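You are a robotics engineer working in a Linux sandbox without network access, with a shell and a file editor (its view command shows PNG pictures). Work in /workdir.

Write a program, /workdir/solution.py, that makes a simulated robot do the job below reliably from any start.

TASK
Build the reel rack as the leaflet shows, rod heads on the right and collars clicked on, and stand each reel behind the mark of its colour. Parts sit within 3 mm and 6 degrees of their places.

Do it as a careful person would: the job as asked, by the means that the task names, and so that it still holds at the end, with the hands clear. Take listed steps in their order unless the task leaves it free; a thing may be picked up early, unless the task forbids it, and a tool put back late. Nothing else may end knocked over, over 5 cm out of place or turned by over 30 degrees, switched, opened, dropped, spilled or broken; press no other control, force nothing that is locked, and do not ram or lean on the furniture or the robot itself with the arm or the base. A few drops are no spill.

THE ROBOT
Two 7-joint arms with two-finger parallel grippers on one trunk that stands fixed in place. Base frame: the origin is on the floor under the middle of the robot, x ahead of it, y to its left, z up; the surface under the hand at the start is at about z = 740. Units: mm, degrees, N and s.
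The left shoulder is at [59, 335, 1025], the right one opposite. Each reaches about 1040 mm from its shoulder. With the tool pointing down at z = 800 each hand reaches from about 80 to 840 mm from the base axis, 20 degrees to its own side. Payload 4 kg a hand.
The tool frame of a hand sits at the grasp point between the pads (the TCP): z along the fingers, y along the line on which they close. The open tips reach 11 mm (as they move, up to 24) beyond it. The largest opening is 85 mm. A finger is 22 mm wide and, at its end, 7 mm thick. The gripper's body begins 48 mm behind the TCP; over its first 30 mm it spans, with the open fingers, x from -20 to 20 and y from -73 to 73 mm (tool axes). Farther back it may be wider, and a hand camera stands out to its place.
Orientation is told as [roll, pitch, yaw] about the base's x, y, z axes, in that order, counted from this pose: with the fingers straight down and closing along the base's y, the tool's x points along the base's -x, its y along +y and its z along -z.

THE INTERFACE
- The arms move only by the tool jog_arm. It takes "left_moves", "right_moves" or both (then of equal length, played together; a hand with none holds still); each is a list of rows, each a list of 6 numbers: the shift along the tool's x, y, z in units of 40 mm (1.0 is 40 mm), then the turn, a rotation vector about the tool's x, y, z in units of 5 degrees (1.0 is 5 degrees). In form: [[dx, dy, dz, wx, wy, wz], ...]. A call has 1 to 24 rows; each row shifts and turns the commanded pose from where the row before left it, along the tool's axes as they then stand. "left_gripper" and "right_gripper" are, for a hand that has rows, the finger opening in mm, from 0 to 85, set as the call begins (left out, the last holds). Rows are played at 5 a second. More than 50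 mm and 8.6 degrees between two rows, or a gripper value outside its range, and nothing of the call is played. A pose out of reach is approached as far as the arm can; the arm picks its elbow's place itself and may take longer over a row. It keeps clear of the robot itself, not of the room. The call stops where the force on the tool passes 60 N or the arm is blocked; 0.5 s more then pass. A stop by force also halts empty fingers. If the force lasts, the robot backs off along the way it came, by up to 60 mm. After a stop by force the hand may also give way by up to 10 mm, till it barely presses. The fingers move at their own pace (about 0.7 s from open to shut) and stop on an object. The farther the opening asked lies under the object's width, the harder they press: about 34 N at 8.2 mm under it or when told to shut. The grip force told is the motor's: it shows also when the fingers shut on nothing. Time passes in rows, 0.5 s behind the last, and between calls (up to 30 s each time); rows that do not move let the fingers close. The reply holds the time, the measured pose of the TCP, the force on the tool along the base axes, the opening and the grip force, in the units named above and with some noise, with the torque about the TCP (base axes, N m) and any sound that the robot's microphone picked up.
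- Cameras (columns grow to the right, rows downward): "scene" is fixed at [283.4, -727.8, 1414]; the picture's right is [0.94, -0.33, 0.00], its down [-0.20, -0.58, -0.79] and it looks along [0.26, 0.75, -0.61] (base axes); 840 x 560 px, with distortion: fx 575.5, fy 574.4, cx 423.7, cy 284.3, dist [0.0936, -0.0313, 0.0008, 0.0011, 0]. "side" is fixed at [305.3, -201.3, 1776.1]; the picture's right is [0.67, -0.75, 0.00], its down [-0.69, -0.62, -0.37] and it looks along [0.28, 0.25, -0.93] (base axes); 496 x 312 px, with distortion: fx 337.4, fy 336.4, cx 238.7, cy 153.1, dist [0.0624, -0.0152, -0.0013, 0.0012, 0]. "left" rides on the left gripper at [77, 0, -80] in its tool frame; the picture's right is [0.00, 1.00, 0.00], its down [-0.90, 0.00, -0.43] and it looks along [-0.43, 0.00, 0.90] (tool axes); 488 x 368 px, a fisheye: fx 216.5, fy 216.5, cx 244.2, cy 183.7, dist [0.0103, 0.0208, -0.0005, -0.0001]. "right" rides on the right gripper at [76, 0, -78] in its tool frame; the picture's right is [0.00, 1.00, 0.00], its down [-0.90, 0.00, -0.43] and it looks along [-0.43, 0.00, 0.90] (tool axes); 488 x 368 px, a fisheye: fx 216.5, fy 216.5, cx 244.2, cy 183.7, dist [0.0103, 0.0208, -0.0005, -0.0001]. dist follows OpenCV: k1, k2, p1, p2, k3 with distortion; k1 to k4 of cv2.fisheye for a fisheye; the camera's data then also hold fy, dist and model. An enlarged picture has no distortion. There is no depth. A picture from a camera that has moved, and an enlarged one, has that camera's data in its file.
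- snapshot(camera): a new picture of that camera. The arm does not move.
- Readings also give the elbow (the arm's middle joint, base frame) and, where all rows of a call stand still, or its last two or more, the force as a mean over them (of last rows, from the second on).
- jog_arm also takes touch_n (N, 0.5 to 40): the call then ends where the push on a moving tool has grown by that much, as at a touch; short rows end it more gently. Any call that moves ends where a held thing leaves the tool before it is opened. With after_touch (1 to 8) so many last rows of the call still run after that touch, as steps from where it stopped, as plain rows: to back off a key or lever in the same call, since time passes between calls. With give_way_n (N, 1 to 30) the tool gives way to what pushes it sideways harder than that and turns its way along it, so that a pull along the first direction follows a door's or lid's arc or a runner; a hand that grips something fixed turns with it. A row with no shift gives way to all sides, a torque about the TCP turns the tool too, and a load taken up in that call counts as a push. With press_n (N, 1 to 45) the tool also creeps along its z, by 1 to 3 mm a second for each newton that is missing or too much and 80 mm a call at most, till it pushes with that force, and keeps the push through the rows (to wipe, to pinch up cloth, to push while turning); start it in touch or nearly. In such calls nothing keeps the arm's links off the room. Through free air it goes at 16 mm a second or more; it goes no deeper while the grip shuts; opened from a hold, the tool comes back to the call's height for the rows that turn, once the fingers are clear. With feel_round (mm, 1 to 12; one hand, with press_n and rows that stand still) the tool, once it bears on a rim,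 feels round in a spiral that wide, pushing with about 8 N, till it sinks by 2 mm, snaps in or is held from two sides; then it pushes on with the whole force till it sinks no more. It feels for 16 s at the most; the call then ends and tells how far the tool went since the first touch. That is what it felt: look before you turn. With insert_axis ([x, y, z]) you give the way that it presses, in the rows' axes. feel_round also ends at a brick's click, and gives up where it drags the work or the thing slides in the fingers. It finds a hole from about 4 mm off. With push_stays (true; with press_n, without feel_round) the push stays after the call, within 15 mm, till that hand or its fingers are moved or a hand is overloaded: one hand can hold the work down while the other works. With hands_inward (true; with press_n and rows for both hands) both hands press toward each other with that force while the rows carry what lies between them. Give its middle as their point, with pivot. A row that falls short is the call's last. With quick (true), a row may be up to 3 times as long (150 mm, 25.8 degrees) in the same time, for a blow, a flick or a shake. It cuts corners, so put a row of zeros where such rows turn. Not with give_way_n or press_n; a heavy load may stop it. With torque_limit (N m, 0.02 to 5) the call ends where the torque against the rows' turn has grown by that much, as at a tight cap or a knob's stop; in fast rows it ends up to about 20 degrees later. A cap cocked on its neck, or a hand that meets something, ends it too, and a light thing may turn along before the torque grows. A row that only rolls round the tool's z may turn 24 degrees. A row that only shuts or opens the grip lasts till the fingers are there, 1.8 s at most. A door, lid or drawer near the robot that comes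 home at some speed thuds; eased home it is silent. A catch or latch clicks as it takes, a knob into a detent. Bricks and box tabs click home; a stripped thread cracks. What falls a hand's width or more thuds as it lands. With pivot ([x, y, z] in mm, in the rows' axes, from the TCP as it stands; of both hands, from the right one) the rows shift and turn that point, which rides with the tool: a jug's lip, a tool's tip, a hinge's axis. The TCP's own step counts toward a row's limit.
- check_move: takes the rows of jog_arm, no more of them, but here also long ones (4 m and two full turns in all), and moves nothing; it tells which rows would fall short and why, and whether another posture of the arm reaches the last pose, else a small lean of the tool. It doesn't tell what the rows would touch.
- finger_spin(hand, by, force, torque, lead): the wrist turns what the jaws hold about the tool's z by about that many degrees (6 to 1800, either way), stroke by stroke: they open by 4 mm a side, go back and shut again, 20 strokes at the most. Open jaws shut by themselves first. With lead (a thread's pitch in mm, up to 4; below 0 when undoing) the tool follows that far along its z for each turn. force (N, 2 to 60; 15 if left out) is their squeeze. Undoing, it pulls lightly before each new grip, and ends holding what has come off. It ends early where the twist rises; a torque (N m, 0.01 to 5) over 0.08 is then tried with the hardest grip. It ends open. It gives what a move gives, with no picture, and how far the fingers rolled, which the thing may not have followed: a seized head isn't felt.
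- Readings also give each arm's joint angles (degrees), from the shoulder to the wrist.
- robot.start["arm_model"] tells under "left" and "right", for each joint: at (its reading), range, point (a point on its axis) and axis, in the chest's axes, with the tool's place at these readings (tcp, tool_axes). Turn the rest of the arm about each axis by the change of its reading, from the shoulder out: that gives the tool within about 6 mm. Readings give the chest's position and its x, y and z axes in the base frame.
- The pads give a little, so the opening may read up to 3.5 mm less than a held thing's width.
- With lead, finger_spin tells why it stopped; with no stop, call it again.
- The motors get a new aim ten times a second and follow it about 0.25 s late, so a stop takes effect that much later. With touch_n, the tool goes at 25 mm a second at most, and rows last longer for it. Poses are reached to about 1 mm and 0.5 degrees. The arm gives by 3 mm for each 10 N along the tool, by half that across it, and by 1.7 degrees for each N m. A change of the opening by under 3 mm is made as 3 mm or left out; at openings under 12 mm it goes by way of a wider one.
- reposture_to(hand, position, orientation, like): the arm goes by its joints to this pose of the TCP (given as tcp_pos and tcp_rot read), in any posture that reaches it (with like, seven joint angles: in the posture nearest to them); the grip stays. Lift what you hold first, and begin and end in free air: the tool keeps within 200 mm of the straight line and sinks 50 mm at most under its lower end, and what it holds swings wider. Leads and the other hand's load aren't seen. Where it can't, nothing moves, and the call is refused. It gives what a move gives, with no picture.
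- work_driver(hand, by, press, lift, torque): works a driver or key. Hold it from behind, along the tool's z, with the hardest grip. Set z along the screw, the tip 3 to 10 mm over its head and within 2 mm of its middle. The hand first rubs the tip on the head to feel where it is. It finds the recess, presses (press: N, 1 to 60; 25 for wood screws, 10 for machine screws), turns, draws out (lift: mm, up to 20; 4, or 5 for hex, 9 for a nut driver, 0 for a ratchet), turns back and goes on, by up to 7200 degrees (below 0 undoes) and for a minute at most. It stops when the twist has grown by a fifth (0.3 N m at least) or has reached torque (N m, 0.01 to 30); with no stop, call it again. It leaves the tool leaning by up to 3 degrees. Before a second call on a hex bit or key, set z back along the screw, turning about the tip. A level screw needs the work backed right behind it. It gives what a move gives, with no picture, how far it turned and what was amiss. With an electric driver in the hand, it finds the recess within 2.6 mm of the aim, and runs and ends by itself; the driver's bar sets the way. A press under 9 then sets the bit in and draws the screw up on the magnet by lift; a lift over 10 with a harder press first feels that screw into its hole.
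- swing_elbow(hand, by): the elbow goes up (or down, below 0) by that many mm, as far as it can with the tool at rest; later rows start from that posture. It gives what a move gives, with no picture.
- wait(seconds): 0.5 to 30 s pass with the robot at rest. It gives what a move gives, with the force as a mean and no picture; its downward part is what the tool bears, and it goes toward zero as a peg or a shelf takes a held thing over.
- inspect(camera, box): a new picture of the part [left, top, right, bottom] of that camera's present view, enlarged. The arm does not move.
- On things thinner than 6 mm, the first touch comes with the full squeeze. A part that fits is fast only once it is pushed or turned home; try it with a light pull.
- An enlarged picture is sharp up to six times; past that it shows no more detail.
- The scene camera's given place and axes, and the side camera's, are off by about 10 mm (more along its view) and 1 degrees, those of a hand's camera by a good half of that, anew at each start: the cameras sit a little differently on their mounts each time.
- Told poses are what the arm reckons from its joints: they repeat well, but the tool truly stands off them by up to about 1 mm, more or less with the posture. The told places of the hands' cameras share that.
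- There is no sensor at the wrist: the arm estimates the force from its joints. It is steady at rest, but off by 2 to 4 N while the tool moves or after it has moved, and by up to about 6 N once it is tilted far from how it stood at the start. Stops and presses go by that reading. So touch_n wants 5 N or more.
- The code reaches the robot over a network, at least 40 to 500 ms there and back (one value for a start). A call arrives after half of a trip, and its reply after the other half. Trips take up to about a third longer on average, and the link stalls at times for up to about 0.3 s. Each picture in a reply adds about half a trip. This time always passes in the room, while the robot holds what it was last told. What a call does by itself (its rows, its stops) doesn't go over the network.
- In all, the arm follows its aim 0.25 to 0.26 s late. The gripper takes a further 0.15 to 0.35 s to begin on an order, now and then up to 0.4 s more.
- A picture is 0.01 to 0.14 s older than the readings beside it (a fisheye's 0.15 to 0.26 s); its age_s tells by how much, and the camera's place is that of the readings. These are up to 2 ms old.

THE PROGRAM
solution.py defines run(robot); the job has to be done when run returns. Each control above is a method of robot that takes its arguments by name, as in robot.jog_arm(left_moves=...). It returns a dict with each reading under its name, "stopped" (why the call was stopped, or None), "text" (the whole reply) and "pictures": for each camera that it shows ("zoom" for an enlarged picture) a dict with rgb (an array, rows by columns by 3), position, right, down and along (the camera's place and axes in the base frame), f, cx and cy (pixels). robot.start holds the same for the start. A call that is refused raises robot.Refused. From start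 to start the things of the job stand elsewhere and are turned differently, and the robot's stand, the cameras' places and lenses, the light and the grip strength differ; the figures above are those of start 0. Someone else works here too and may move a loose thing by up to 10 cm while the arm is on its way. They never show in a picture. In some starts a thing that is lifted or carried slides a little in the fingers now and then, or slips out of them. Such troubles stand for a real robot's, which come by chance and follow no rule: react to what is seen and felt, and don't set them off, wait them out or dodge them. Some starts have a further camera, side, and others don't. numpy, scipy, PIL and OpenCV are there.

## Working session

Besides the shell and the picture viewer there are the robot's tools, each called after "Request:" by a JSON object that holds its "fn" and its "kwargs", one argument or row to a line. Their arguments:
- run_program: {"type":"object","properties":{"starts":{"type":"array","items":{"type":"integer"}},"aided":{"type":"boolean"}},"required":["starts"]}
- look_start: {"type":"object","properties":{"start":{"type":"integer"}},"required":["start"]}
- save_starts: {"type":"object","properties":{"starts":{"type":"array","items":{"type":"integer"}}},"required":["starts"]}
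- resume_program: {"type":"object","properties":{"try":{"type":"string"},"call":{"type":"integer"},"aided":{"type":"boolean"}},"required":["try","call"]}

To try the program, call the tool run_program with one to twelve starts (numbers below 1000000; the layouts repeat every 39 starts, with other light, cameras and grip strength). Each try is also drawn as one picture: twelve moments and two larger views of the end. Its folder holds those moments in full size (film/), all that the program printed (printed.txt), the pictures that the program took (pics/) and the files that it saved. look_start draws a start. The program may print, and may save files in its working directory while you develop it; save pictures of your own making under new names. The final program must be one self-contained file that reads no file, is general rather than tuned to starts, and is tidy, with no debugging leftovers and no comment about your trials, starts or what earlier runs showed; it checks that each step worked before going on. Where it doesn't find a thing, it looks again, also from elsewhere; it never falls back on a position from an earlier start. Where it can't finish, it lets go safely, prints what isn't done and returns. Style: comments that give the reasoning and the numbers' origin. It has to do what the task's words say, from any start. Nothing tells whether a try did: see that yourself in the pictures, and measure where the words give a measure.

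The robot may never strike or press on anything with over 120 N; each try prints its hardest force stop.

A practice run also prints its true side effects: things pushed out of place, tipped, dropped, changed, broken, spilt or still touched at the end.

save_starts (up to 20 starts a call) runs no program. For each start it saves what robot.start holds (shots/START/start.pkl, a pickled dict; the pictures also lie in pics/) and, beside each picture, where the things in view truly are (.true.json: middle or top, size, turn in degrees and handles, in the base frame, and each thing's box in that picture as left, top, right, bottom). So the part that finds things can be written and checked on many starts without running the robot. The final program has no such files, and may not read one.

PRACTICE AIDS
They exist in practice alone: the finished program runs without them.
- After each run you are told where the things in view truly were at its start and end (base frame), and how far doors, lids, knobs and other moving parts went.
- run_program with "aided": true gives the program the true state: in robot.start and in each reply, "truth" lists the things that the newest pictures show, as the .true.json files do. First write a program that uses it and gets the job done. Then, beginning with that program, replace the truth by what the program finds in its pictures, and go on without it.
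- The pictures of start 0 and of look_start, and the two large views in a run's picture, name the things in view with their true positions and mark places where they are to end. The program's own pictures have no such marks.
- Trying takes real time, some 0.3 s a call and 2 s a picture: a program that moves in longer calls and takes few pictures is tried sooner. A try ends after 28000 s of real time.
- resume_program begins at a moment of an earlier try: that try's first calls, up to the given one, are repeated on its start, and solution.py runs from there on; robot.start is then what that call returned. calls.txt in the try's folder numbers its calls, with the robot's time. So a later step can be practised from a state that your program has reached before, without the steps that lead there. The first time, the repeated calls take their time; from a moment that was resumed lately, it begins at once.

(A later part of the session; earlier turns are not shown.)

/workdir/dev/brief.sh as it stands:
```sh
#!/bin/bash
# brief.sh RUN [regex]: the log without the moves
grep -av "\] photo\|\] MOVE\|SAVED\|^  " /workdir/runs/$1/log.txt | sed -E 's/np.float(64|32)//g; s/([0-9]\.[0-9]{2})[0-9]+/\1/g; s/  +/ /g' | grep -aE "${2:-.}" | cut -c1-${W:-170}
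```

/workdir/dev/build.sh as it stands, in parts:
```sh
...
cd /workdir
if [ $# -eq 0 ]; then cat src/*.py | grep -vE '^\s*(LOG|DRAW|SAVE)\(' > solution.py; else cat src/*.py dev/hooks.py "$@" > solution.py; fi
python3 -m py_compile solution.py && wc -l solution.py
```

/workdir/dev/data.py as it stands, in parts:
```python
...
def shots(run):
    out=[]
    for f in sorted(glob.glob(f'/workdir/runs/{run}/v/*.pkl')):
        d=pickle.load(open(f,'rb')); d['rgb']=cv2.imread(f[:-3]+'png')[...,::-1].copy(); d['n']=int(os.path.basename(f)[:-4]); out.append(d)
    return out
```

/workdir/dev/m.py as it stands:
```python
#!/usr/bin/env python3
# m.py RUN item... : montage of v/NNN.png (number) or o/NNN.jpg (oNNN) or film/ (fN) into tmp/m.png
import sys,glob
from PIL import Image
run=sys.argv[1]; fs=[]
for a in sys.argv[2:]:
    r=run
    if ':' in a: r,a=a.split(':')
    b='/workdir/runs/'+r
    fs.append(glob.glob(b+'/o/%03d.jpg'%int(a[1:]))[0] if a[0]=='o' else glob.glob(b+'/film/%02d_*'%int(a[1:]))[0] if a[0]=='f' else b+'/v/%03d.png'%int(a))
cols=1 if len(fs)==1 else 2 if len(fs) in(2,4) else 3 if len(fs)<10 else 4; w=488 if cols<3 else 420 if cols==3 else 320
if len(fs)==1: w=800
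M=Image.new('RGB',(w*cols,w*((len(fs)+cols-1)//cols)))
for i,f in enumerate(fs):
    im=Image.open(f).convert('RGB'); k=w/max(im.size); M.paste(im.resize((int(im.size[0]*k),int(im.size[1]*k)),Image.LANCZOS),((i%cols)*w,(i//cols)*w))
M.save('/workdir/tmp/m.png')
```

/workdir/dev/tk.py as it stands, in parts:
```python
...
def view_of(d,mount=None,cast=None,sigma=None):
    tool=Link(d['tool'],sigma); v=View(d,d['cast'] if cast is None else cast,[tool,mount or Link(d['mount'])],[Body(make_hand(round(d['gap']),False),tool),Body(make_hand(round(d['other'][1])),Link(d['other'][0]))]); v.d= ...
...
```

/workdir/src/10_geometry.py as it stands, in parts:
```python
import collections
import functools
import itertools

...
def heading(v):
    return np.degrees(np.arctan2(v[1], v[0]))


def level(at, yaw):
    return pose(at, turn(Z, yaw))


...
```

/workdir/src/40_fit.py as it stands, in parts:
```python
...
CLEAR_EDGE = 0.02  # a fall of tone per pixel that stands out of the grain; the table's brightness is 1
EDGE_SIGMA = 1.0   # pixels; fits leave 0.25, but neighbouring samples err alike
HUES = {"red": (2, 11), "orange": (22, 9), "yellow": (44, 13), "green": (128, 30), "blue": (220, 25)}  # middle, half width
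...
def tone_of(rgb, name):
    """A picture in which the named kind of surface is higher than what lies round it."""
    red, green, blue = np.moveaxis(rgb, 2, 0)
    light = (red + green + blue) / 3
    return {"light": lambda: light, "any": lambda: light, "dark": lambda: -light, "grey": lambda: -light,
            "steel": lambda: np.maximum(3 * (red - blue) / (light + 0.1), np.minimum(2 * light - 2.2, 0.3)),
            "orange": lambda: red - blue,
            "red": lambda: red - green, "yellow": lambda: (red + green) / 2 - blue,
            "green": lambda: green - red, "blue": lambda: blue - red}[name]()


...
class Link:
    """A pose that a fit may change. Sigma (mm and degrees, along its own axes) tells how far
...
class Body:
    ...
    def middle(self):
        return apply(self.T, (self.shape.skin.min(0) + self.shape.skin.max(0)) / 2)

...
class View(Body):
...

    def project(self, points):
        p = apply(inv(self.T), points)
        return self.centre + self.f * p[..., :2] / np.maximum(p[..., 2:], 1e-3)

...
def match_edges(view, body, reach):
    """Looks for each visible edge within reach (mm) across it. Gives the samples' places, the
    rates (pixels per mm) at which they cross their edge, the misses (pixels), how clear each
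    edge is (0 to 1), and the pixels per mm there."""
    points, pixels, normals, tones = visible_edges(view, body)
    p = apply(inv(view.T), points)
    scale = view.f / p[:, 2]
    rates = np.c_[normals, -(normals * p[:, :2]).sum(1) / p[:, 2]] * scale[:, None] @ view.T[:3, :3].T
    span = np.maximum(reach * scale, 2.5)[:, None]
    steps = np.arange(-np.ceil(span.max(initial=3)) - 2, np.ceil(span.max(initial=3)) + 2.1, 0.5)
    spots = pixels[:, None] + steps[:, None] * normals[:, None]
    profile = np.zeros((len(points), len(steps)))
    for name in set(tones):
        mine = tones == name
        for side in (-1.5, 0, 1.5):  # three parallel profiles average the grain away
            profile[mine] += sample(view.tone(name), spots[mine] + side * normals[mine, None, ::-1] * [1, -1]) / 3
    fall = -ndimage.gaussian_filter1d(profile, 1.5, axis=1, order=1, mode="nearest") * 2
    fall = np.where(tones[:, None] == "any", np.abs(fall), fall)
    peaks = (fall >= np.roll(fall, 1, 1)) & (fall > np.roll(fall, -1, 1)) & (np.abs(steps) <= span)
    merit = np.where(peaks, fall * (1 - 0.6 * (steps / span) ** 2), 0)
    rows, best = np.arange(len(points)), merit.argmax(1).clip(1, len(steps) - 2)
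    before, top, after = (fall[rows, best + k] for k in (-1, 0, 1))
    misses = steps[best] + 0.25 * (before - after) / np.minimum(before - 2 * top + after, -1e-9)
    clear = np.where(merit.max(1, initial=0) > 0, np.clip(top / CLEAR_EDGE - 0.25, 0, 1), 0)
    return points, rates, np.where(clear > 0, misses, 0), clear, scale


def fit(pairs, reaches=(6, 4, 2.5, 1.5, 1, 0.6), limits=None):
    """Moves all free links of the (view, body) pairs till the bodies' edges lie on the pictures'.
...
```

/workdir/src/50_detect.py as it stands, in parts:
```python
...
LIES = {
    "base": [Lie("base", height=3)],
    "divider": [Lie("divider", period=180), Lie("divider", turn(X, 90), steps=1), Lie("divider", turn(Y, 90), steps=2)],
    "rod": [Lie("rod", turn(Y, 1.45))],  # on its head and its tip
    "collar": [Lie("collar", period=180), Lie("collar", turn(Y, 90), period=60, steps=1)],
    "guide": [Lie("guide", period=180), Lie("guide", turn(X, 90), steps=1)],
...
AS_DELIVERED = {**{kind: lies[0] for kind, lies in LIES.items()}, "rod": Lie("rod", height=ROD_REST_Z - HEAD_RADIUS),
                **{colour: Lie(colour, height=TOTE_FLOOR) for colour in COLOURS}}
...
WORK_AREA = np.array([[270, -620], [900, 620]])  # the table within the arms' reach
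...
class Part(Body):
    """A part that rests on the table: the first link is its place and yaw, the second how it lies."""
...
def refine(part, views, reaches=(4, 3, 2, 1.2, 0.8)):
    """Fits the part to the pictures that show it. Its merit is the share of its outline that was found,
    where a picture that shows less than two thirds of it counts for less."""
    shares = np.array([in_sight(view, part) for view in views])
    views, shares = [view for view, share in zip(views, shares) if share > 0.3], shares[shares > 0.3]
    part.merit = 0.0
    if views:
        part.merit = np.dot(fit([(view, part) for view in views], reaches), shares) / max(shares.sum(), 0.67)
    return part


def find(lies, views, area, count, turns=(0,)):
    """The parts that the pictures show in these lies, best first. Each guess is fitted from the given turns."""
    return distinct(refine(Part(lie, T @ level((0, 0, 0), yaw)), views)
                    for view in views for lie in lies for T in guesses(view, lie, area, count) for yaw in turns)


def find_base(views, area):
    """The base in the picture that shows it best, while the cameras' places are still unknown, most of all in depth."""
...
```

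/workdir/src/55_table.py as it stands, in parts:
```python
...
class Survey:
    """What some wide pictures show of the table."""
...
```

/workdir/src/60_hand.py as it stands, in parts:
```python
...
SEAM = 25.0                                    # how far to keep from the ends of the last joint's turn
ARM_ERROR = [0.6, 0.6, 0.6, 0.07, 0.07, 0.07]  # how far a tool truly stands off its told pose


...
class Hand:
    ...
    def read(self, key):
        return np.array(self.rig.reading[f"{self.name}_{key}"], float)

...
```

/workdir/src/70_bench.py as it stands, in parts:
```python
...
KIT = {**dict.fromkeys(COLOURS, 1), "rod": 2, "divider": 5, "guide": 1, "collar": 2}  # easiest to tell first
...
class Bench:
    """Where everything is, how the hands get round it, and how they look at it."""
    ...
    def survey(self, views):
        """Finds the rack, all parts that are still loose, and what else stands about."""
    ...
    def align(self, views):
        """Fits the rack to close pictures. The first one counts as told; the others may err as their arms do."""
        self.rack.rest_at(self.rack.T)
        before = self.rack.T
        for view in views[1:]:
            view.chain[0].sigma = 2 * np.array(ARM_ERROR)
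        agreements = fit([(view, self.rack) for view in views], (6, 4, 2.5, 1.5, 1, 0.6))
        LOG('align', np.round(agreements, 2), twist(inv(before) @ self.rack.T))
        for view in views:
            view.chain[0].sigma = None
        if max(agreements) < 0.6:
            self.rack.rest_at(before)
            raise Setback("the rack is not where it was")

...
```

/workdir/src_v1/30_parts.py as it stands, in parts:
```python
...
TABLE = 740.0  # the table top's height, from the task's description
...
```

View /workdir/tmp/m.png

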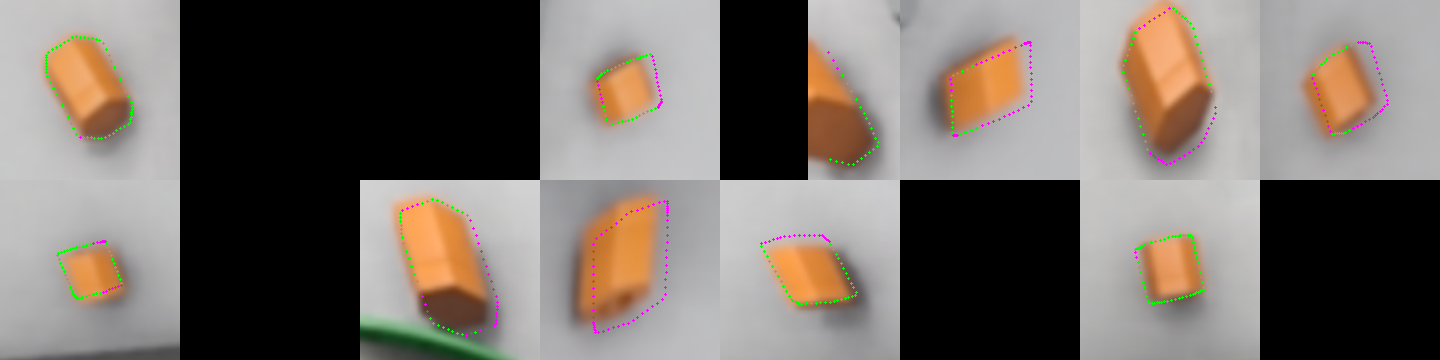

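```bash
cd /workdir; for r in 0 2 3 4 5 6; do echo == $r; W=150 dev/brief.sh 014_start$r "measure|short|felt|pushed|sits|squeeze" | sed -E 's/^\[([0-9]+) [0-9]+s\]/\1/; s/ true.*//; s/ rack \[.*//' | awk '/sits/{k=$3 $4; if(seen[k]++) next} {printf "%s%s", ($2=="measure"?"\n":" | "), $0}' | cut -c1-330 | grep -v "divider [1-3]"; echo; done
```

```text
== 0
 | 28 SETBACK placing the base stopped in row 13 (left hand): the held thing left the tool; the commanded pose is now the measured one
200 measure divider 4 [0.99 0.88] [0.67 0.29] slide [ 5.64 -0.18 1.11 0.29 -2.53 0.07]
207 measure divider 4 [0.99 0.9 ] [0.65 0.29] slide [ 6.18 -0.37 -0.01 0.39 -3.96 0.1 ] | 212 short 26.5 side [ -7.53 0.73 -25.38 0.07 0.36 -0.29]
263 measure divider 4 [0.99 0.91] [0.94 0.96] slide [ 0.42 -0.15 -0.56 0.26 -0.04 0.09] | 268 short 0.6 side [-0.02 0.39 -0.65 0.17 0.08 -0.06] | 269 pushed 0.6 | 275 sits divider 4 [0.71 0.88] [-0.12 0.71 -0.87 0.3 0.22 0.7 ]
288 measure divider 5 [1. 0.88] [0.85 0.95] slide [-0.4 -0.43 -0.07 -0.27 0.2 0.17] | 293 short 0.6 side [-0.12 -0.18 -0.58 -0.23 0.08 0.04] | 294 pushed 0.4 | 300 sits divider 5 [0.65 0.89] [-0.04 0.28 -0.86 0.25 0.14 0.61]
313 measure back rod [1. 0.98] [1.64] slide [-0. -0.48 -0.5 -0. 0.01 0.09] | 322 short -0.0 side [-0.01 0.48 -0.28 0. 0.31 -0.13] | 322 pushed -0.0

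== 2

131 measure divider 4 [1. 0.91] [0.76 0.96] slide [-0.28 0.5 -0.11 0.18 0.13 0.09] | 136 short 0.3 side [-0.43 0.39 -0.3 0.01 0.05 0.28] | 137 pushed 0.3 | 143 sits divider 4 [0.91 0.81] [ 0.53 -0.16 -0.91 0.07 -0.18 -0.06]
157 measure divider 5 [1. 0.86] [0.6 0.95] slide [-0.58 0.5 -0.86 -0.51 -0.44 -0.36] | 162 short 0.1 side [ 0.23 -0.34 -0.14 0.13 -0.07 0.05] | 163 pushed 0.0 | 169 sits divider 5 [0.94 0.94] [ 0.22 0.69 -0.31 0.72 -0.07 -0.24]
183 measure back rod [1. 1.] [1.32] slide [ 0. -0.04 -0.49 -0. -0.04 -0.17] | 192 short 0.6 side [ 0.62 -0.84 -0.13 -0.2 -0.14 -0.03] | 192 pushed 0.6 | 198 sits back rod [0.92] [-0.46 -0.08 0.9 0.01 0.16 0.04]
212 measure front rod [0.93 1. ] [1.64] slide [ 0. -0.48 0.52 0. -0.08 0.09] | 221 short 0.7 side [ 0.73 -0.16 0.84 -0. 0.13 0.1 ] | 221 pushed 0.7 | 227 sits front rod [0.92] [-0.42 0.22 0.5 -0.04 0.09 0.53]
291 measure back collar [0. 0.95] [0.98 0. ] slide [-0.21 -0.79 -0.12 -1.04 -0.03 -0.46] | 298 short -0.6 side [-0.59 -0.7 0.05 0. 0.34 -0.14] | 299 squeeze 11 [ 0.1 21.2 5.5] [ -0.5 -22.8 1.1] False | 300 squeeze 15 [-2. 23.8 5.8] [ -0.9 -26.4 1.7] True | 301 pushed -2.3 | 307 sits back collar [1.] [-0.35 0.08 -1.49 0.37 0.04 -

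== 3

177 measure divider 4 [0.99 0.92] [0.96 0.94] slide [-0.13 0.46 -0.52 0.4 0.11 -0.38] | 182 short 0.2 side [ 0.15 -0.2 -0.2 0.2 -0.06 -0.04] | 183 pushed 0.1 | 189 sits divider 4 [0.91 0.88] [ 0.35 -0.12 -0.49 0.49 -0.06 0.22]
202 measure divider 5 [1. 0.91] [0.73 0.9 ] slide [-0.17 0.77 -1.65 -0.04 0.27 -0.26] | 207 short 1.1 side [ 0.33 0.14 -1.13 -0.09 -0. -0.27] | 208 pushed 1.0 | 214 sits divider 5 [0.65 0.94] [ 0.29 0.75 -0.37 0.62 -0.23 0.39]
227 measure back rod [1. 0.99] [0.83] slide [-0.01 -1.49 -0.08 0. 0.36 0.05] | 236 short 0.5 side [ 0.46 -0.29 -0.32 0.2 0.47 0.07] | 236 pushed 0.5 | 242 sits back rod [1.] [-0.34 -0.06 0.4 -0.01 0.16 0.48]
257 measure front rod [1. 1.] [1.] slide [ 0. -3.1 0.72 -0. -0.23 -0.45] | 266 short -0.0 side [-0.04 -2.25 1.13 -0. 0.48 0.11] | 266 pushed -0.0 | 272 sits front rod [0.92] [-0.2 -0.03 0.3 0. 0.07 0.36]
312 measure back collar [0. 0.94] [1. 0.] slide [-0.01 0.95 0.07 -0.8 1.32 -0.42] | 319 short -0.3 side [-0.26 1.63 0.29 -0.1 0.28 -0.48] | 320 squeeze 11 [-0.4 21.3 4.4] [ -0.9 -22.8 3.9] False | 321 squeeze 15 [-0.2 25.5 4.9] [ -1.9 -27.7 4.8] True | 322 pushed -2.0 | 328 sits back collar [1.] [-0.48 0.29 -1.33 0.41 0.43 -0.04

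== 4

130 measure divider 4 [1. 0.92] [0.89 0.97] slide [-0.15 -0.02 -0.19 0.04 0.21 0.18] | 135 short 0.8 side [ 0.61 0.22 -0.81 -0.1 0.03 0.1 ] | 136 pushed 0.8 | 142 sits divider 4 [0.94 0.84] [-0.07 0.16 -1.16 -0.04 -0.17 0.34]
156 measure divider 5 [1. 0.85] [0.85 0.92] slide [-1.03 -0.07 0.36 0.48 -0. 0.42] | 161 short 0.1 side [-0.62 -0.13 -0.09 -0.09 0.16 -0.17] | 162 pushed 0.1 | 168 sits divider 5 [0.88 0.71] [ 1.77 -0.4 -1.43 -0.86 -0.47 -1.03]
183 measure back rod [1. 0.99] [1.57] slide [-0. 0.98 -0.05 -0. 0.24 -0.09] | 192 short -0.3 side [-0.32 -0.26 -0.8 0. -0.26 -0.04] | 192 pushed -0.3 | 198 sits back rod [0.97] [-0.71 -0.24 0.82 0.17 0.19 -0.05]
213 measure front rod [0.94 1. ] [1.93] slide [ 0. 1.04 0.54 0. -0.18 0.18] | 222 short -0.1 side [-0.15 0.46 1.09 -0.1 0.13 0.24] | 222 pushed -0.1 | 228 sits front rod [1.] [-0.58 -0.01 0.51 0.14 0.18 -0.27]
283 measure back collar [0. 0.97] [0.78 0. ] slide [-1.04 -1.19 0.44 1.28 2.04 -0.48] | 290 short -0.3 side [-0.33 -0.29 0.43 -0.19 0.49 -0.25] | 291 squeeze 11 [-2.6 18.9 3.1] [ -2. -21.1 2.8] False | 292 squeeze 15 [-4.1 24.2 4.3] [ -2.3 -26.2 3.2] True | 293 pushed -1.7 | 299 sits back collar [1.] [ 0.15 0.13 -1.87 -0.36 -0.0
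414 measure front collar [0.08 0.97] [0.78 0. ] slide [-2.17 -1.21 -0.56 1.6 8.72 -0.22]
421 measure front collar [0. 0.94] [0.78 0. ] slide [-2.26 -1.71 -0.56 1.64 8.31 -0.15] | 428 short 0.5 side [ 0.55 -0.99 0.34 0.1 0.39 -0.33] | 429 squeeze 11 [ 0.7 19.4 5. ] [ -0.8 -22.7 5.1] False | 430 squeeze 15 [-1.6 22.2 4.6] [ -1.2 -30.2 8.8] True | 431 pushed -2.3 | 437 sits front collar [1.] [-0.16 -0.23 -2.04 -0.65 0.
450 measure tape guide [0.81 0.93] [0.67 0.56] slide [ 1.36 -1.16 0.03 -0.08 -1.01 -0.02] | 455 short -0.0 side [-0.16 -0.29 0.01 0.02 -0.04 -0.09] | 456 pushed -0.0 | 462 sits tape guide [0.54 0.66] [ 0.1 0.31 0.32 0.44 -0.58 -0.16]
476 measure green reel [1. 1.] [1. 0.99] slide [-1.19 0.12 -1. -0.26 0.8 0.22] | 481 short -0.1 side [-0.57 0.31 0.08 -0.32 0.3 -0.15] | 481 pushed -0.1 | 487 sits green reel [0.97 1. ] [ 0.28 0.15 0.08 -0.24 0.13 0.16]
502 measure red reel [1. 1.] [1. 1.] slide [-0.99 0.23 -0.65 0.23 1.25 -0.1 ] | 507 short 0.4 side [-0.27 1.03 -0.36 -0.47 0.1 -0.21] | 507 pushed 0.4 | 513 sits red reel [0.76 1. ] [ 1.4 0.16 -0.03 -0.05 -0.02 0.05]
529 measure blue reel [1. 0.94] [1. 0.99] slide [-1.14 0.35 -1.01 0.08 0.86 -0.02] | 534 short 0.3 side [-0.06 0.23 -0.26 0.19 0.1 -0.1 ] | 534 pushed 0.3 | 540 sits blue reel [0.97 1. ] [-0.36 0.2 0. -0.11 0.15 -0.08]
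554 measure yellow reel [1. 0.93] [1. 0.99] slide [-1.68 0.31 0.3 0.24 0.55 -0.17] | 557 short -0.2 side [-0.32 0.56 0.25 -0.3 -0.1 0.4 ] | 557 pushed -0.2 | 563 sits yellow reel [1. 1.] [ 1.41 0.12 0.29 -0.03 -0.33 -0.4 ]

== 5

130 measure divider 4 [0.99 0.91] [0.87 0.94] slide [-0.14 0.7 -0.9 0.49 0.31 0.32] | 135 short 0.5 side [-0.56 0.2 -0.46 0.15 0.12 -0.06] | 136 pushed 0.5 | 142 sits divider 4 [0.86 0.78] [-0.25 -0.09 -0.57 0.16 0.48 0.55]
155 measure divider 5 [1. 0.86] [0.8 0.91] slide [ 0.22 0.76 -1.17 0.35 0.02 0.27] | 160 short 0.6 side [ 0.58 0.18 -0.61 0.08 -0.05 -0.03] | 161 pushed 0.6 | 167 sits divider 5 [0.68 0.94] [-0.3 0.54 -0.53 0.13 0.52 0.38]
180 measure back rod [1. 0.99] [1.05] slide [ 0. 1.51 0.05 0. -0.24 0.04] | 189 short 0.0 side [ 0.04 0.34 0.57 0. 0.17 -0.03] | 189 pushed 0.0 | 195 sits back rod [1.] [-0.51 -0.11 0.55 -0.03 0.19 -0.58]
210 measure front rod [0.93 1. ] [1.12] slide [-0.01 1.57 -0.09 0. 0.43 0.33] | 216 short -1.3 side [-1.36 0.82 -1.64 -0.2 0.04 0.07] | 216 pushed -1.3 | 222 sits front rod [0.88] [-0.47 0.19 0.44 -0.07 0.1 0.36]
304 measure back collar [0. 0.94] [0.85 0. ] slide [-2.16 -0.71 -0.81 0.06 1.14 0.05] | 311 short -0.4 side [-0.4 -0.6 -0.47 0.1 0.61 -0.28] | 312 squeeze 11 [-2.8 21.6 5.6] [ -1.4 -19.7 3.7] False | 313 squeeze 15 [-4.7 23.8 6.1] [ -2. -26.6 6.8] False | 314 squeeze 19 [-7.1 27.9 6.5] [ -1.8 -31.9 7.5] True | 315 pushed -3.6 | 
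350 measure front collar [0.17 0.95] [0.77 0. ] slide [-0.7 -0.73 -0.66 0.41 0.9 -0.27] | 357 short -0.2 side [-0.18 -0.63 -0.39 -0.1 0.38 -0.3 ] | 358 squeeze 11 [-2.2 22.3 6.2] [ -0.3 -24. 3.6] False | 359 squeeze 15 [-3.2 24.4 8. ] [ -1.9 -32.8 7.6] True | 360 pushed -3.1 | 366 sits front collar [1.] [-0.67 -0.12 -1.37 -0.06 
379 measure tape guide [1. 0.92] [0.61 0.55] slide [ 0.32 -1.09 -0.37 0.41 -0.38 0.22] | 384 short -0.1 side [-0.2 -0.13 0.06 -0.08 -0.3 -0.01] | 385 pushed -0.1 | 391 sits tape guide [0.6 0.52] [ 0.32 0.45 0.18 0.37 -0.56 -0.05]
404 measure green reel [1. 1.] [0.94 0.99] slide [-0.67 0.73 -1.3 0.5 0.17 -0. ] | 406 short 0.2 side [-0.14 0.38 -0.24 0.11 0. -0.12] | 406 pushed 0.2 | 412 sits green reel [0.84 1. ] [0.37 0.1 0.02 0. 0.08 0.14]
427 measure red reel [1. 1.] [0.98 1. ] slide [-0.64 1.05 -0.84 0.54 -0.37 -0.18] | 432 short 0.7 side [-0.13 0.97 -0.7 0.22 0.1 0.25] | 432 pushed 0.7 | 438 sits red reel [0.84 1. ] [ 0.61 0.15 0.15 -0.22 0.26 -0.35]
453 measure blue reel [1. 0.94] [0.95 1. ] slide [-0.02 0.96 -0.22 0.42 0.16 -0.02] | 458 short 0.1 side [-0.29 0.21 -0.11 -0.01 -0.2 0.12] | 458 pushed 0.1 | 464 sits blue reel [0.87 1. ] [ 0.05 -0.02 0.14 -0.42 -0.01 -0.05]
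477 measure yellow reel [1. 0.92] [1. 0.99] slide [-0.07 0.89 -0.77 0.13 -0.45 -0.17] | 482 short 1.2 side [ 0.76 0.23 -1.18 0.2 0.4 0.14] | 482 pushed 1.2 | 488 sits yellow reel [0.88 1. ] [-0.18 0.17 0.29 -0.13 -0.17 -0.08]

== 6

128 measure divider 4 [0.97 0.92] [0.93 0.95] slide [-0.07 1.15 -0.3 0.52 0.37 0.15] | 133 short 0.1 side [ 0.2 0.46 -0.13 0.2 0.24 0.21] | 134 pushed 0.1 | 140 sits divider 4 [0.92 0.81] [ 0.52 0.55 -0.99 0.13 -0.08 0.03] | 149 SETBACK divider 5 stopped in row 5 (left hand): the held thing left the tool; the commanded pose is n
183 measure divider 5 [1. 0.91] [0.73 0.9 ] slide [ 0.87 0.58 -1.81 -0.24 -0. 0.38] | 188 short 1.5 side [ 0.22 0.03 -1.48 0.11 0.07 -0.03] | 189 pushed 1.4 | 195 sits divider 5 [0.66 0.89] [ 0.03 0.91 -0.38 0.9 -0.25 0.22]
208 measure back rod [1. 1.] [1.11] slide [-0.01 0.49 -1.1 -0. 0.45 -0.04] | 214 short -0.6 side [-0.58 -0.45 -0.47 0.4 0.05 -0.05] | 214 pushed -0.6 | 220 sits back rod [0.96] [-0.44 -0.32 0.31 0.04 0.11 0.02]
234 measure front rod [1. 1.] [1.35] slide [-0. 0.57 -0.53 -0. 0.14 0.28] | 243 short 0.2 side [ 0.19 0.17 -1.21 -0. -0.14 0.18] | 243 pushed 0.2 | 249 sits front rod [0.91] [-0.38 -0. 0.4 0.02 0.09 0.21]
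277 measure back collar [0. 0.94] [0.97 0. ] slide [-2.67 0.13 0.36 -0.11 0.45 -0.27] | 281 short 0.3 side [ 0.32 -0.39 0.3 0. 0.25 -0.14] | 282 squeeze 11 [-1.2 20.8 2.8] [ 0.4 -20.8 2. ] False | 283 squeeze 15 [-2.8 27.2 4.6] [ 0.7 -25.8 2.8] True | 284 pushed -0.9 | 290 sits back collar [1.] [-0.46 0.25 -1.49 -0. 0.09 0.11]
371 measure front collar [0. 0.74] [0.84 0. ] slide [-0.65 0.04 -0.94 -0.04 1.66 -0.26] | 378 short -0.1 side [-0.07 -0.02 0.66 0. 0.32 -0.04] | 379 squeeze 11 [-0.6 23. 5.9] [ 1.6 -23.6 3.7] True | 380 pushed -0.6 | 386 sits front collar [1.] [-0.28 -0.05 -1.6 -0. 0.02 -0.01]
399 measure tape guide [0.86 0.92] [0.64 0.5 ] slide [-0.78 -0.91 0.01 -0.1 -1.78 -0.12] | 404 short -0.0 side [-0.69 -0.6 -0.02 0.09 0.49 -0.05] | 405 pushed -0.0 | 411 sits tape guide [0.59 0.66] [ 0.07 0.27 0.3 0.13 -0.69 -0.26]
425 measure green reel [1. 1.] [0.97 0.99] slide [-0.14 0.46 -0.65 0.8 -1.45 -0.24] | 430 short 0.4 side [-0.02 -1.06 -0.42 -0.09 -0.01 0.4 ] | 430 pushed 0.4 | 436 sits green reel [0.88 1. ] [-0.54 -0.02 0.09 -0.14 -0.33 -0.33]
451 measure red reel [1. 1.] [0.97 1. ] slide [ 0.7 0.7 -0.52 0.41 -1.19 -0.15] | 456 short 0.2 side [-0.03 1.46 -0.16 0.01 -0. -0.13] | 456 pushed 0.2 | 462 sits red reel [0.9 1. ] [ 1.64 0.02 0.12 0.02 -0.12 0.09]
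477 measure blue reel [1. 0.93] [1. 1.] slide [-0.71 0.87 -0.58 0.46 -0.57 -0.11] | 480 short 0.9 side [ 0.49 0.97 -0.89 -0.4 0.1 0.29] | 480 pushed 0.9 | 486 sits blue reel [0.87 1. ] [ 1.35 0.19 0.07 0.06 -0.12 0. ] | 495 SETBACK yellow reel stopped in row 21 (left hand): the held thing left the tool; the commanded pose is now
528 measure yellow reel [1. 0.93] [0.97 1. ] slide [ 0.84 0.78 -0.18 0.35 -1.66 -0.19] | 533 short 0.5 side [ 0.3 0.66 -0.47 0.11 -0.2 0.2 ] | 533 pushed 0.5 | 539 sits yellow reel [0.88 1. ] [ 0.59 0.06 0.33 0.04 -0.03 -0.14]
```

```bash
cd /workdir; ls runs/014_start6/o | awk -F. '$1>385&&$1<415' | tr '\n' ' '; W=200 dev/brief.sh 014_start4 "guide"| grep -v survey;  dev/m.py 014_start6 o388 o396 o399 o410 o411 014_start5:o379
```

```text
386.jpg 388.jpg 397.jpg 399.jpg 410.jpg 411.jpg 414.jpg [437 979s] ===== tape guide cpu 131
[439 984s] find_again guide merit 0.87 [668.44 102.54 749.9 ] yaw 79.1 true ([669.0, 102.0, 750.0], -101.0, 0)
[442 987s] second look guide 0.94
[445 994s] carry guide via [263.43 78.93] length 607 fall [ 32. 32. 32. 32. 32. 32. 32. 32. 32. 50. 50. 56. 104.]
[450 1007s] measure tape guide [0.81 0.93] [0.67 0.56] slide [ 1.36 -1.16 0.03 -0.08 -1.01 -0.02] rack [ 0.89 0.62 0.14 -0.03 0. -0.1 ]
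[462 1024s] sits tape guide [0.54 0.66] [ 0.1 0.31 0.32 0.44 -0.58 -0.16] true ([355.0, -101.0, 768.0], 90.0, 0)
[567 1221s] sits tape guide [0.42 0.4 ] [ 0.3 0.1 -0.2 -0.81 0.1 -0.08] true ([355.0, -101.0, 768.0], 90.0, 0)Traceback (most recent call last):
  File "/workdir/dev/m.py", line 10, in <module>
    fs.append(glob.glob(b+'/o/%03d.jpg'%int(a[1:]))[0] if a[0]=='o' else glob.glob(b+'/film/%02d_*'%int(a[1:]))[0] if a[0]=='f' else b+'/v/%03d.png'%int(a))
              ~~~~~~~~~~~~~~~~~~~~~~~~~~~~~~~~~~~~~^^^
IndexError: list index out of range
```

View /workdir/tmp/m.png

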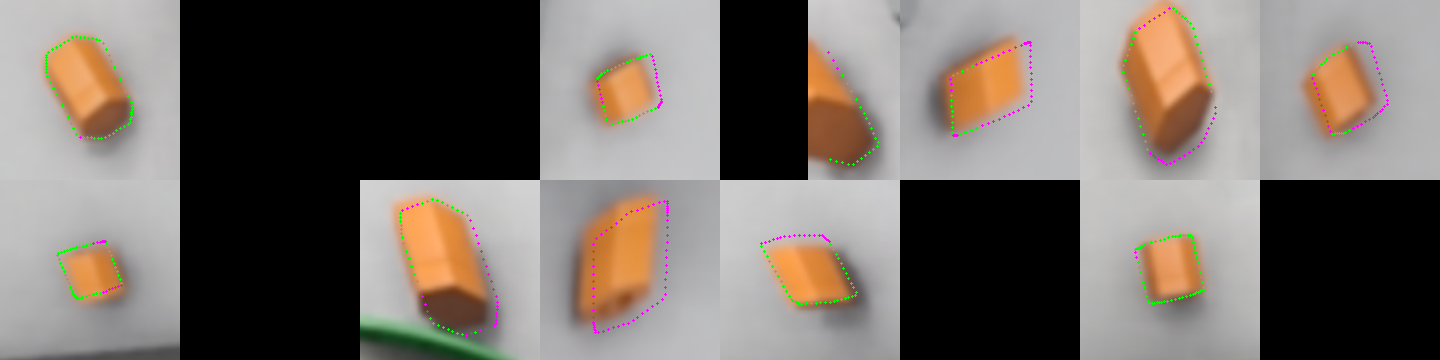

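```bash
cd /workdir; sed -i 's|^run=sys.argv\[1\]; fs=\[\]|import os\nif os.path.exists("/workdir/tmp/m.png"): os.remove("/workdir/tmp/m.png")\nrun=sys.argv[1]; fs=[]|' dev/m.py; ls runs/014_start4/o | tail -n 3;  dev/m.py 014_start6 o388 o397 o399 o410 o411 014_start4:o567
```

```text
563.jpg
565.jpg
567.jpg
```

View /workdir/tmp/m.png

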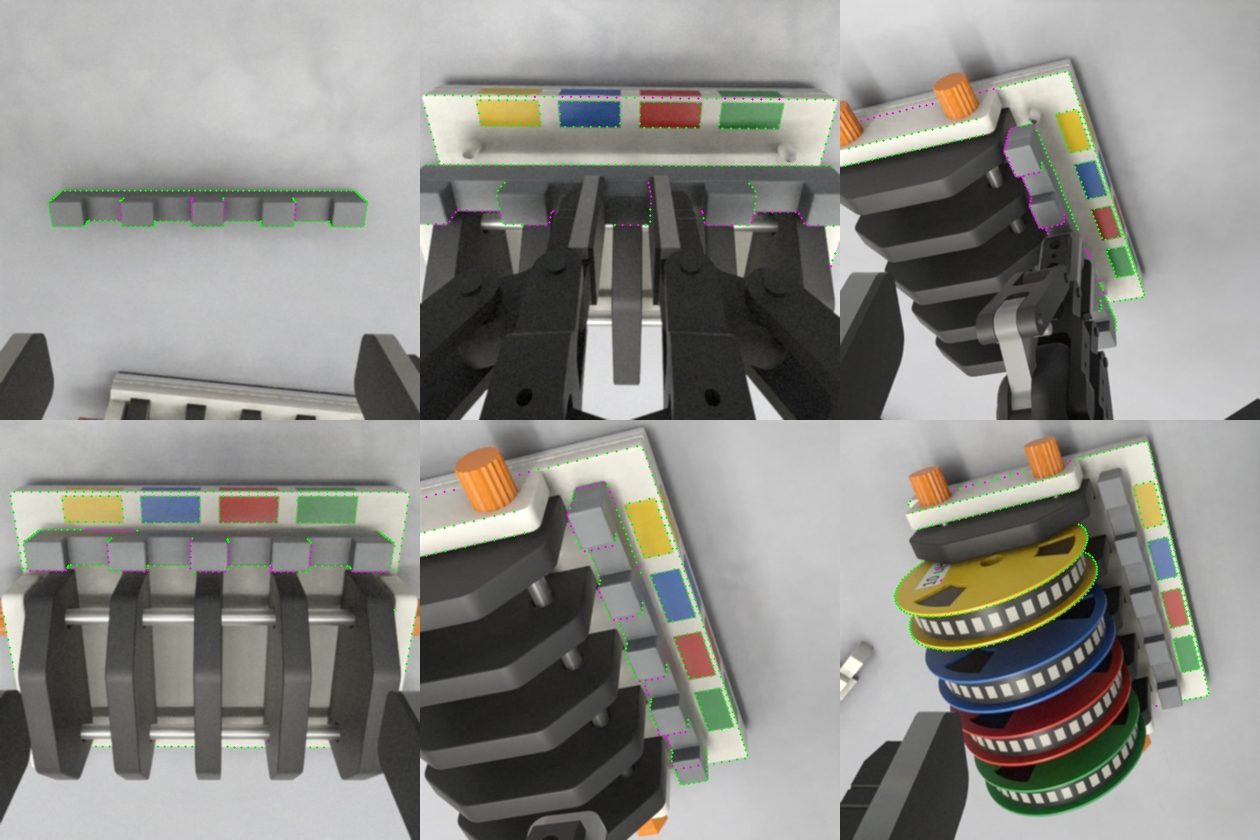

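```bash
cd /workdir; python3 - <<'E'
p='src/40_fit.py'; s=open(p).read()
s=s.replace('''"light": lambda: light, "any": lambda: light, "dark"''','''"light": lambda: light, "dark"''')
s=s.replace('''    fall = np.where(tones[:, None] == "any", np.abs(fall), fall)
''','''    fall = np.where(tones[:, None] == "grey", np.abs(fall), fall)  # grey lies before black as well as white
''')
s=s.replace("EDGE_SIGMA = 1.0 ","ARM_ERROR = np.array([0.6, 0.6, 0.6, 0.07, 0.07, 0.07])  # how far a tool truly stands off its told pose\nEDGE_SIGMA = 1.0 ")
open(p,'w').write(s)
p='src/60_hand.py'; s=open(p).read()
s=s.replace("ARM_ERROR = [0.6, 0.6, 0.6, 0.07, 0.07, 0.07]  # how far a tool truly stands off its told pose\n","")
open(p,'w').write(s)
import glob
for p in glob.glob('src/*.py'):
    s=open(p).read(); s=s.replace("np.array(ARM_ERROR)","ARM_ERROR"); open(p,'w').write(s)
p='src/50_detect.py'; s=open(p).read()
s=s.replace('''    """Fits the part to the pictures that show it. Its merit is the share of its outline that was found,
    where a picture that shows less than two thirds of it counts for less."""''','''    """Fits the part to the pictures that show it, which may disagree by a few mm. Its merit is the share of its
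    outline that was found, where a picture that shows less than two thirds of it counts for less."""''')
s=s.replace('''    part.merit = 0.0
    if views:
        part.merit = np.dot(fit([(view, part) for view in views], reaches), shares) / max(shares.sum(), 0.67)
    return part
''','''    if len(views) > 1:
        views = [view.loosened(2 * ARM_ERROR) for view in views]
    part.merit = np.dot(fit([(view, part) for view in views], reaches), shares) / max(shares.sum(), 0.67) if views else 0.0
    return part
''')
open(p,'w').write(s)
p='src/40_fit.py'; s=open(p).read()
s=s.replace('''    def project(self, points):''','''    def loosened(self, sigma):
        """A copy whose place a fit may change."""
        view = copy.copy(self)
        view.chain = Link(self.chain[0].T, sigma), *self.chain[1:]
        return view

    def project(self, points):''')
open(p,'w').write(s)
p='src/10_geometry.py'; s=open(p).read()
s=s.replace("import collections\n","import collections\nimport copy\n"); open(p,'w').write(s)
E
cat > dev/test_survey.py <<'E'
exec(open('/workdir/dev/tk.py').read())
import time,json
def LOG(*a): pass
for run in sys.argv[1:]:
    S=shots(run); M={d['hand']:Link(d['mount']) for d in S}
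    W=[d for d in S if 'wide' in d['tag']]; last=max(d['n'] for d in S if 'calibrate' in d['tag']); W=[d for d in W if d['n']<last]
    W=W[-8:] if len(W)>4 else W
    V=[view_of(d,M[d['hand']]) for d in W]
    tr={(t['name'],tuple(t['centre'])):t for d in W for t in d['truth']}.values()
    t0=time.process_time(); B=find_base(V,WORK_AREA); B=Part(B.lie,level((*B.T[:2,3],TABLE),heading(B.T[:3,0])))
    b=Bench.__new__(Bench); b.rack=B; b.load=None; b.fitted={}; b.disturbed=set(KIT) if os.environ.get('ALL') else set(); b.survey(V)
    def err(p): return min([np.linalg.norm(p.middle-t['centre']) for t in tr if p.kind in t['name']]+[999])
    miss=[t['name'] for t in tr if any(k in t['name'] for k in(' reel','steel','divider','guide','collar')) and min(np.linalg.norm(p.middle-t['centre']) for p in b.loose)>8]
    print(run,'%.0fs'%(time.process_time()-t0),'miss',miss,'bad',[(p.kind,*p.middle[:2].round().astype(int).tolist()) for p in b.loose if err(p)>8 and not(p.kind=='collar' and p.middle[1]>320)],
      ' '.join('%s%.0f/%.0f'%(p.kind[:2],100*p.merit,err(p)) for p in b.loose if err(p)<=8),flush=True)
    if os.environ.get('NEXT'):
      T=Survey(V)
      for k in KIT:
        f=find(list(dict.fromkeys([AS_DELIVERED[k]]+LIES[k])),V,WORK_AREA,KIT[k]+5); print('   false',k,[(p.lie.steps,*p.middle[:2].round().astype(int).tolist(),round(float(p.merit),2)) for p in f if err(p)>8][:3])
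import resource; print('rss',resource.getrusage(0).ru_maxrss//1024)
E
export OMP_NUM_THREADS=1; (NEXT=1 python3 dev/test_survey.py 014_start0 014_start2 014_start3 > tmp/d1.txt 2>&1 & ALL=1 python3 dev/test_survey.py 014_start4 014_start5 014_start6 014_start0 014_start2 014_start3 > tmp/d2.txt 2>&1; wait); cat tmp/d1.txt tmp/d2.txt
```

```text
014_start0 15s miss [] bad [] gr93/2 re96/2 bl68/2 ye88/2 ro81/2 ro80/1 di100/2 di100/2 di100/2 di100/0 di100/2 gu95/1 co100/1 co91/1
   false green []
   false red []
   false blue [(0, 513, 451, 0.35)]
   false yellow [(1, 875, -154, 0.25)]
   false rod [(0, 540, -320, 0.83), (0, 589, 645, 0.57), (0, 483, 470, 0.48)]
   false divider [(0, 687, 333, 0.74), (2, 682, 181, 0.6), (0, 877, -302, 0.57)]
   false guide [(1, 585, -301, 0.72), (0, 530, -288, 0.71), (0, 653, 218, 0.56)]
   false collar [(0, 579, 494, 0.97), (0, 576, 439, 0.92), (0, 574, 551, 0.92)]
014_start2 15s miss [] bad [] gr90/1 re96/0 bl88/1 ye97/1 ro88/1 ro81/1 di100/0 di86/0 di85/0 di70/0 di68/1 gu94/1 co93/1 co87/1
   false green []
   false red []
   false blue [(0, 507, 428, 0.24)]
   false yellow []
   false rod [(0, 611, -299, 0.82), (0, 675, 556, 0.47), (0, 593, 337, 0.45)]
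   false divider [(2, 648, 227, 0.63), (0, 694, 106, 0.54), (2, 875, -161, 0.53)]
   false guide [(0, 646, -322, 0.71), (0, 623, -274, 0.65), (0, 624, 223, 0.57)]
   false collar [(0, 578, 438, 1.0), (1, 579, 603, 0.98), (0, 580, 494, 0.97)]
014_start3 39s miss [] bad [] gr96/1 re97/2 bl88/2 ye89/2 ro75/2 ro75/1 di100/1 di100/1 di100/2 di98/1 di98/0 gu90/3 co100/1 co97/2
   false green []
   false red []
   false blue [(0, 510, 454, 0.3), (1, 750, 400, 0.15)]
   false yellow []
   false rod [(0, 587, 647, 0.58), (0, 673, 411, 0.35), (0, 798, 131, 0.32)]
   false divider [(0, 699, 163, 0.57), (2, 663, 323, 0.56), (1, 853, -99, 0.56)]
   false guide [(0, 630, -316, 0.68), (1, 673, -265, 0.68), (1, 494, 37, 0.6)]
   false collar [(1, 573, 548, 0.99), (1, 576, 436, 0.97), (1, 577, 604, 0.97)]
rss 496
014_start4 30s miss [] bad [] gr85/1 re81/3 bl84/1 ye91/3 ro79/1 ro75/2 di93/0 di90/1 di90/1 di90/1 di86/1 gu95/1 co100/2 co93/1
014_start5 33s miss ['steel rod'] bad [('rod', 701, -309)] gr96/0 re93/2 bl78/3 ye92/2 ro79/3 di100/1 di100/1 di100/1 di100/1 di100/0 gu97/1 co100/1 co100/1
014_start6 38s miss [] bad [] gr93/2 re97/2 bl88/1 ye93/2 ro71/1 ro66/1 di99/1 di99/1 di93/1 di93/1 di88/1 gu96/1 co100/0 co91/1
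014_start0 38s miss ['steel rod'] bad [('rod', 540, -320)] gr93/2 re96/2 bl68/2 ye89/3 ro81/2 di100/2 di100/2 di100/2 di100/0 di100/2 gu95/1 co100/1 co91/1
014_start2 40s miss ['steel rod'] bad [('rod', 611, -299)] gr90/2 re96/0 bl88/1 ye97/1 ro88/1 di100/0 di86/0 di85/0 di70/0 di68/1 gu94/1 co93/1 co87/1
014_start3 97s miss [] bad [] gr96/1 re97/3 bl89/4 ye90/2 ro75/2 ro75/1 di100/1 di100/1 di100/2 di98/1 di98/0 gu90/3 co100/1 co97/2
rss 443
```

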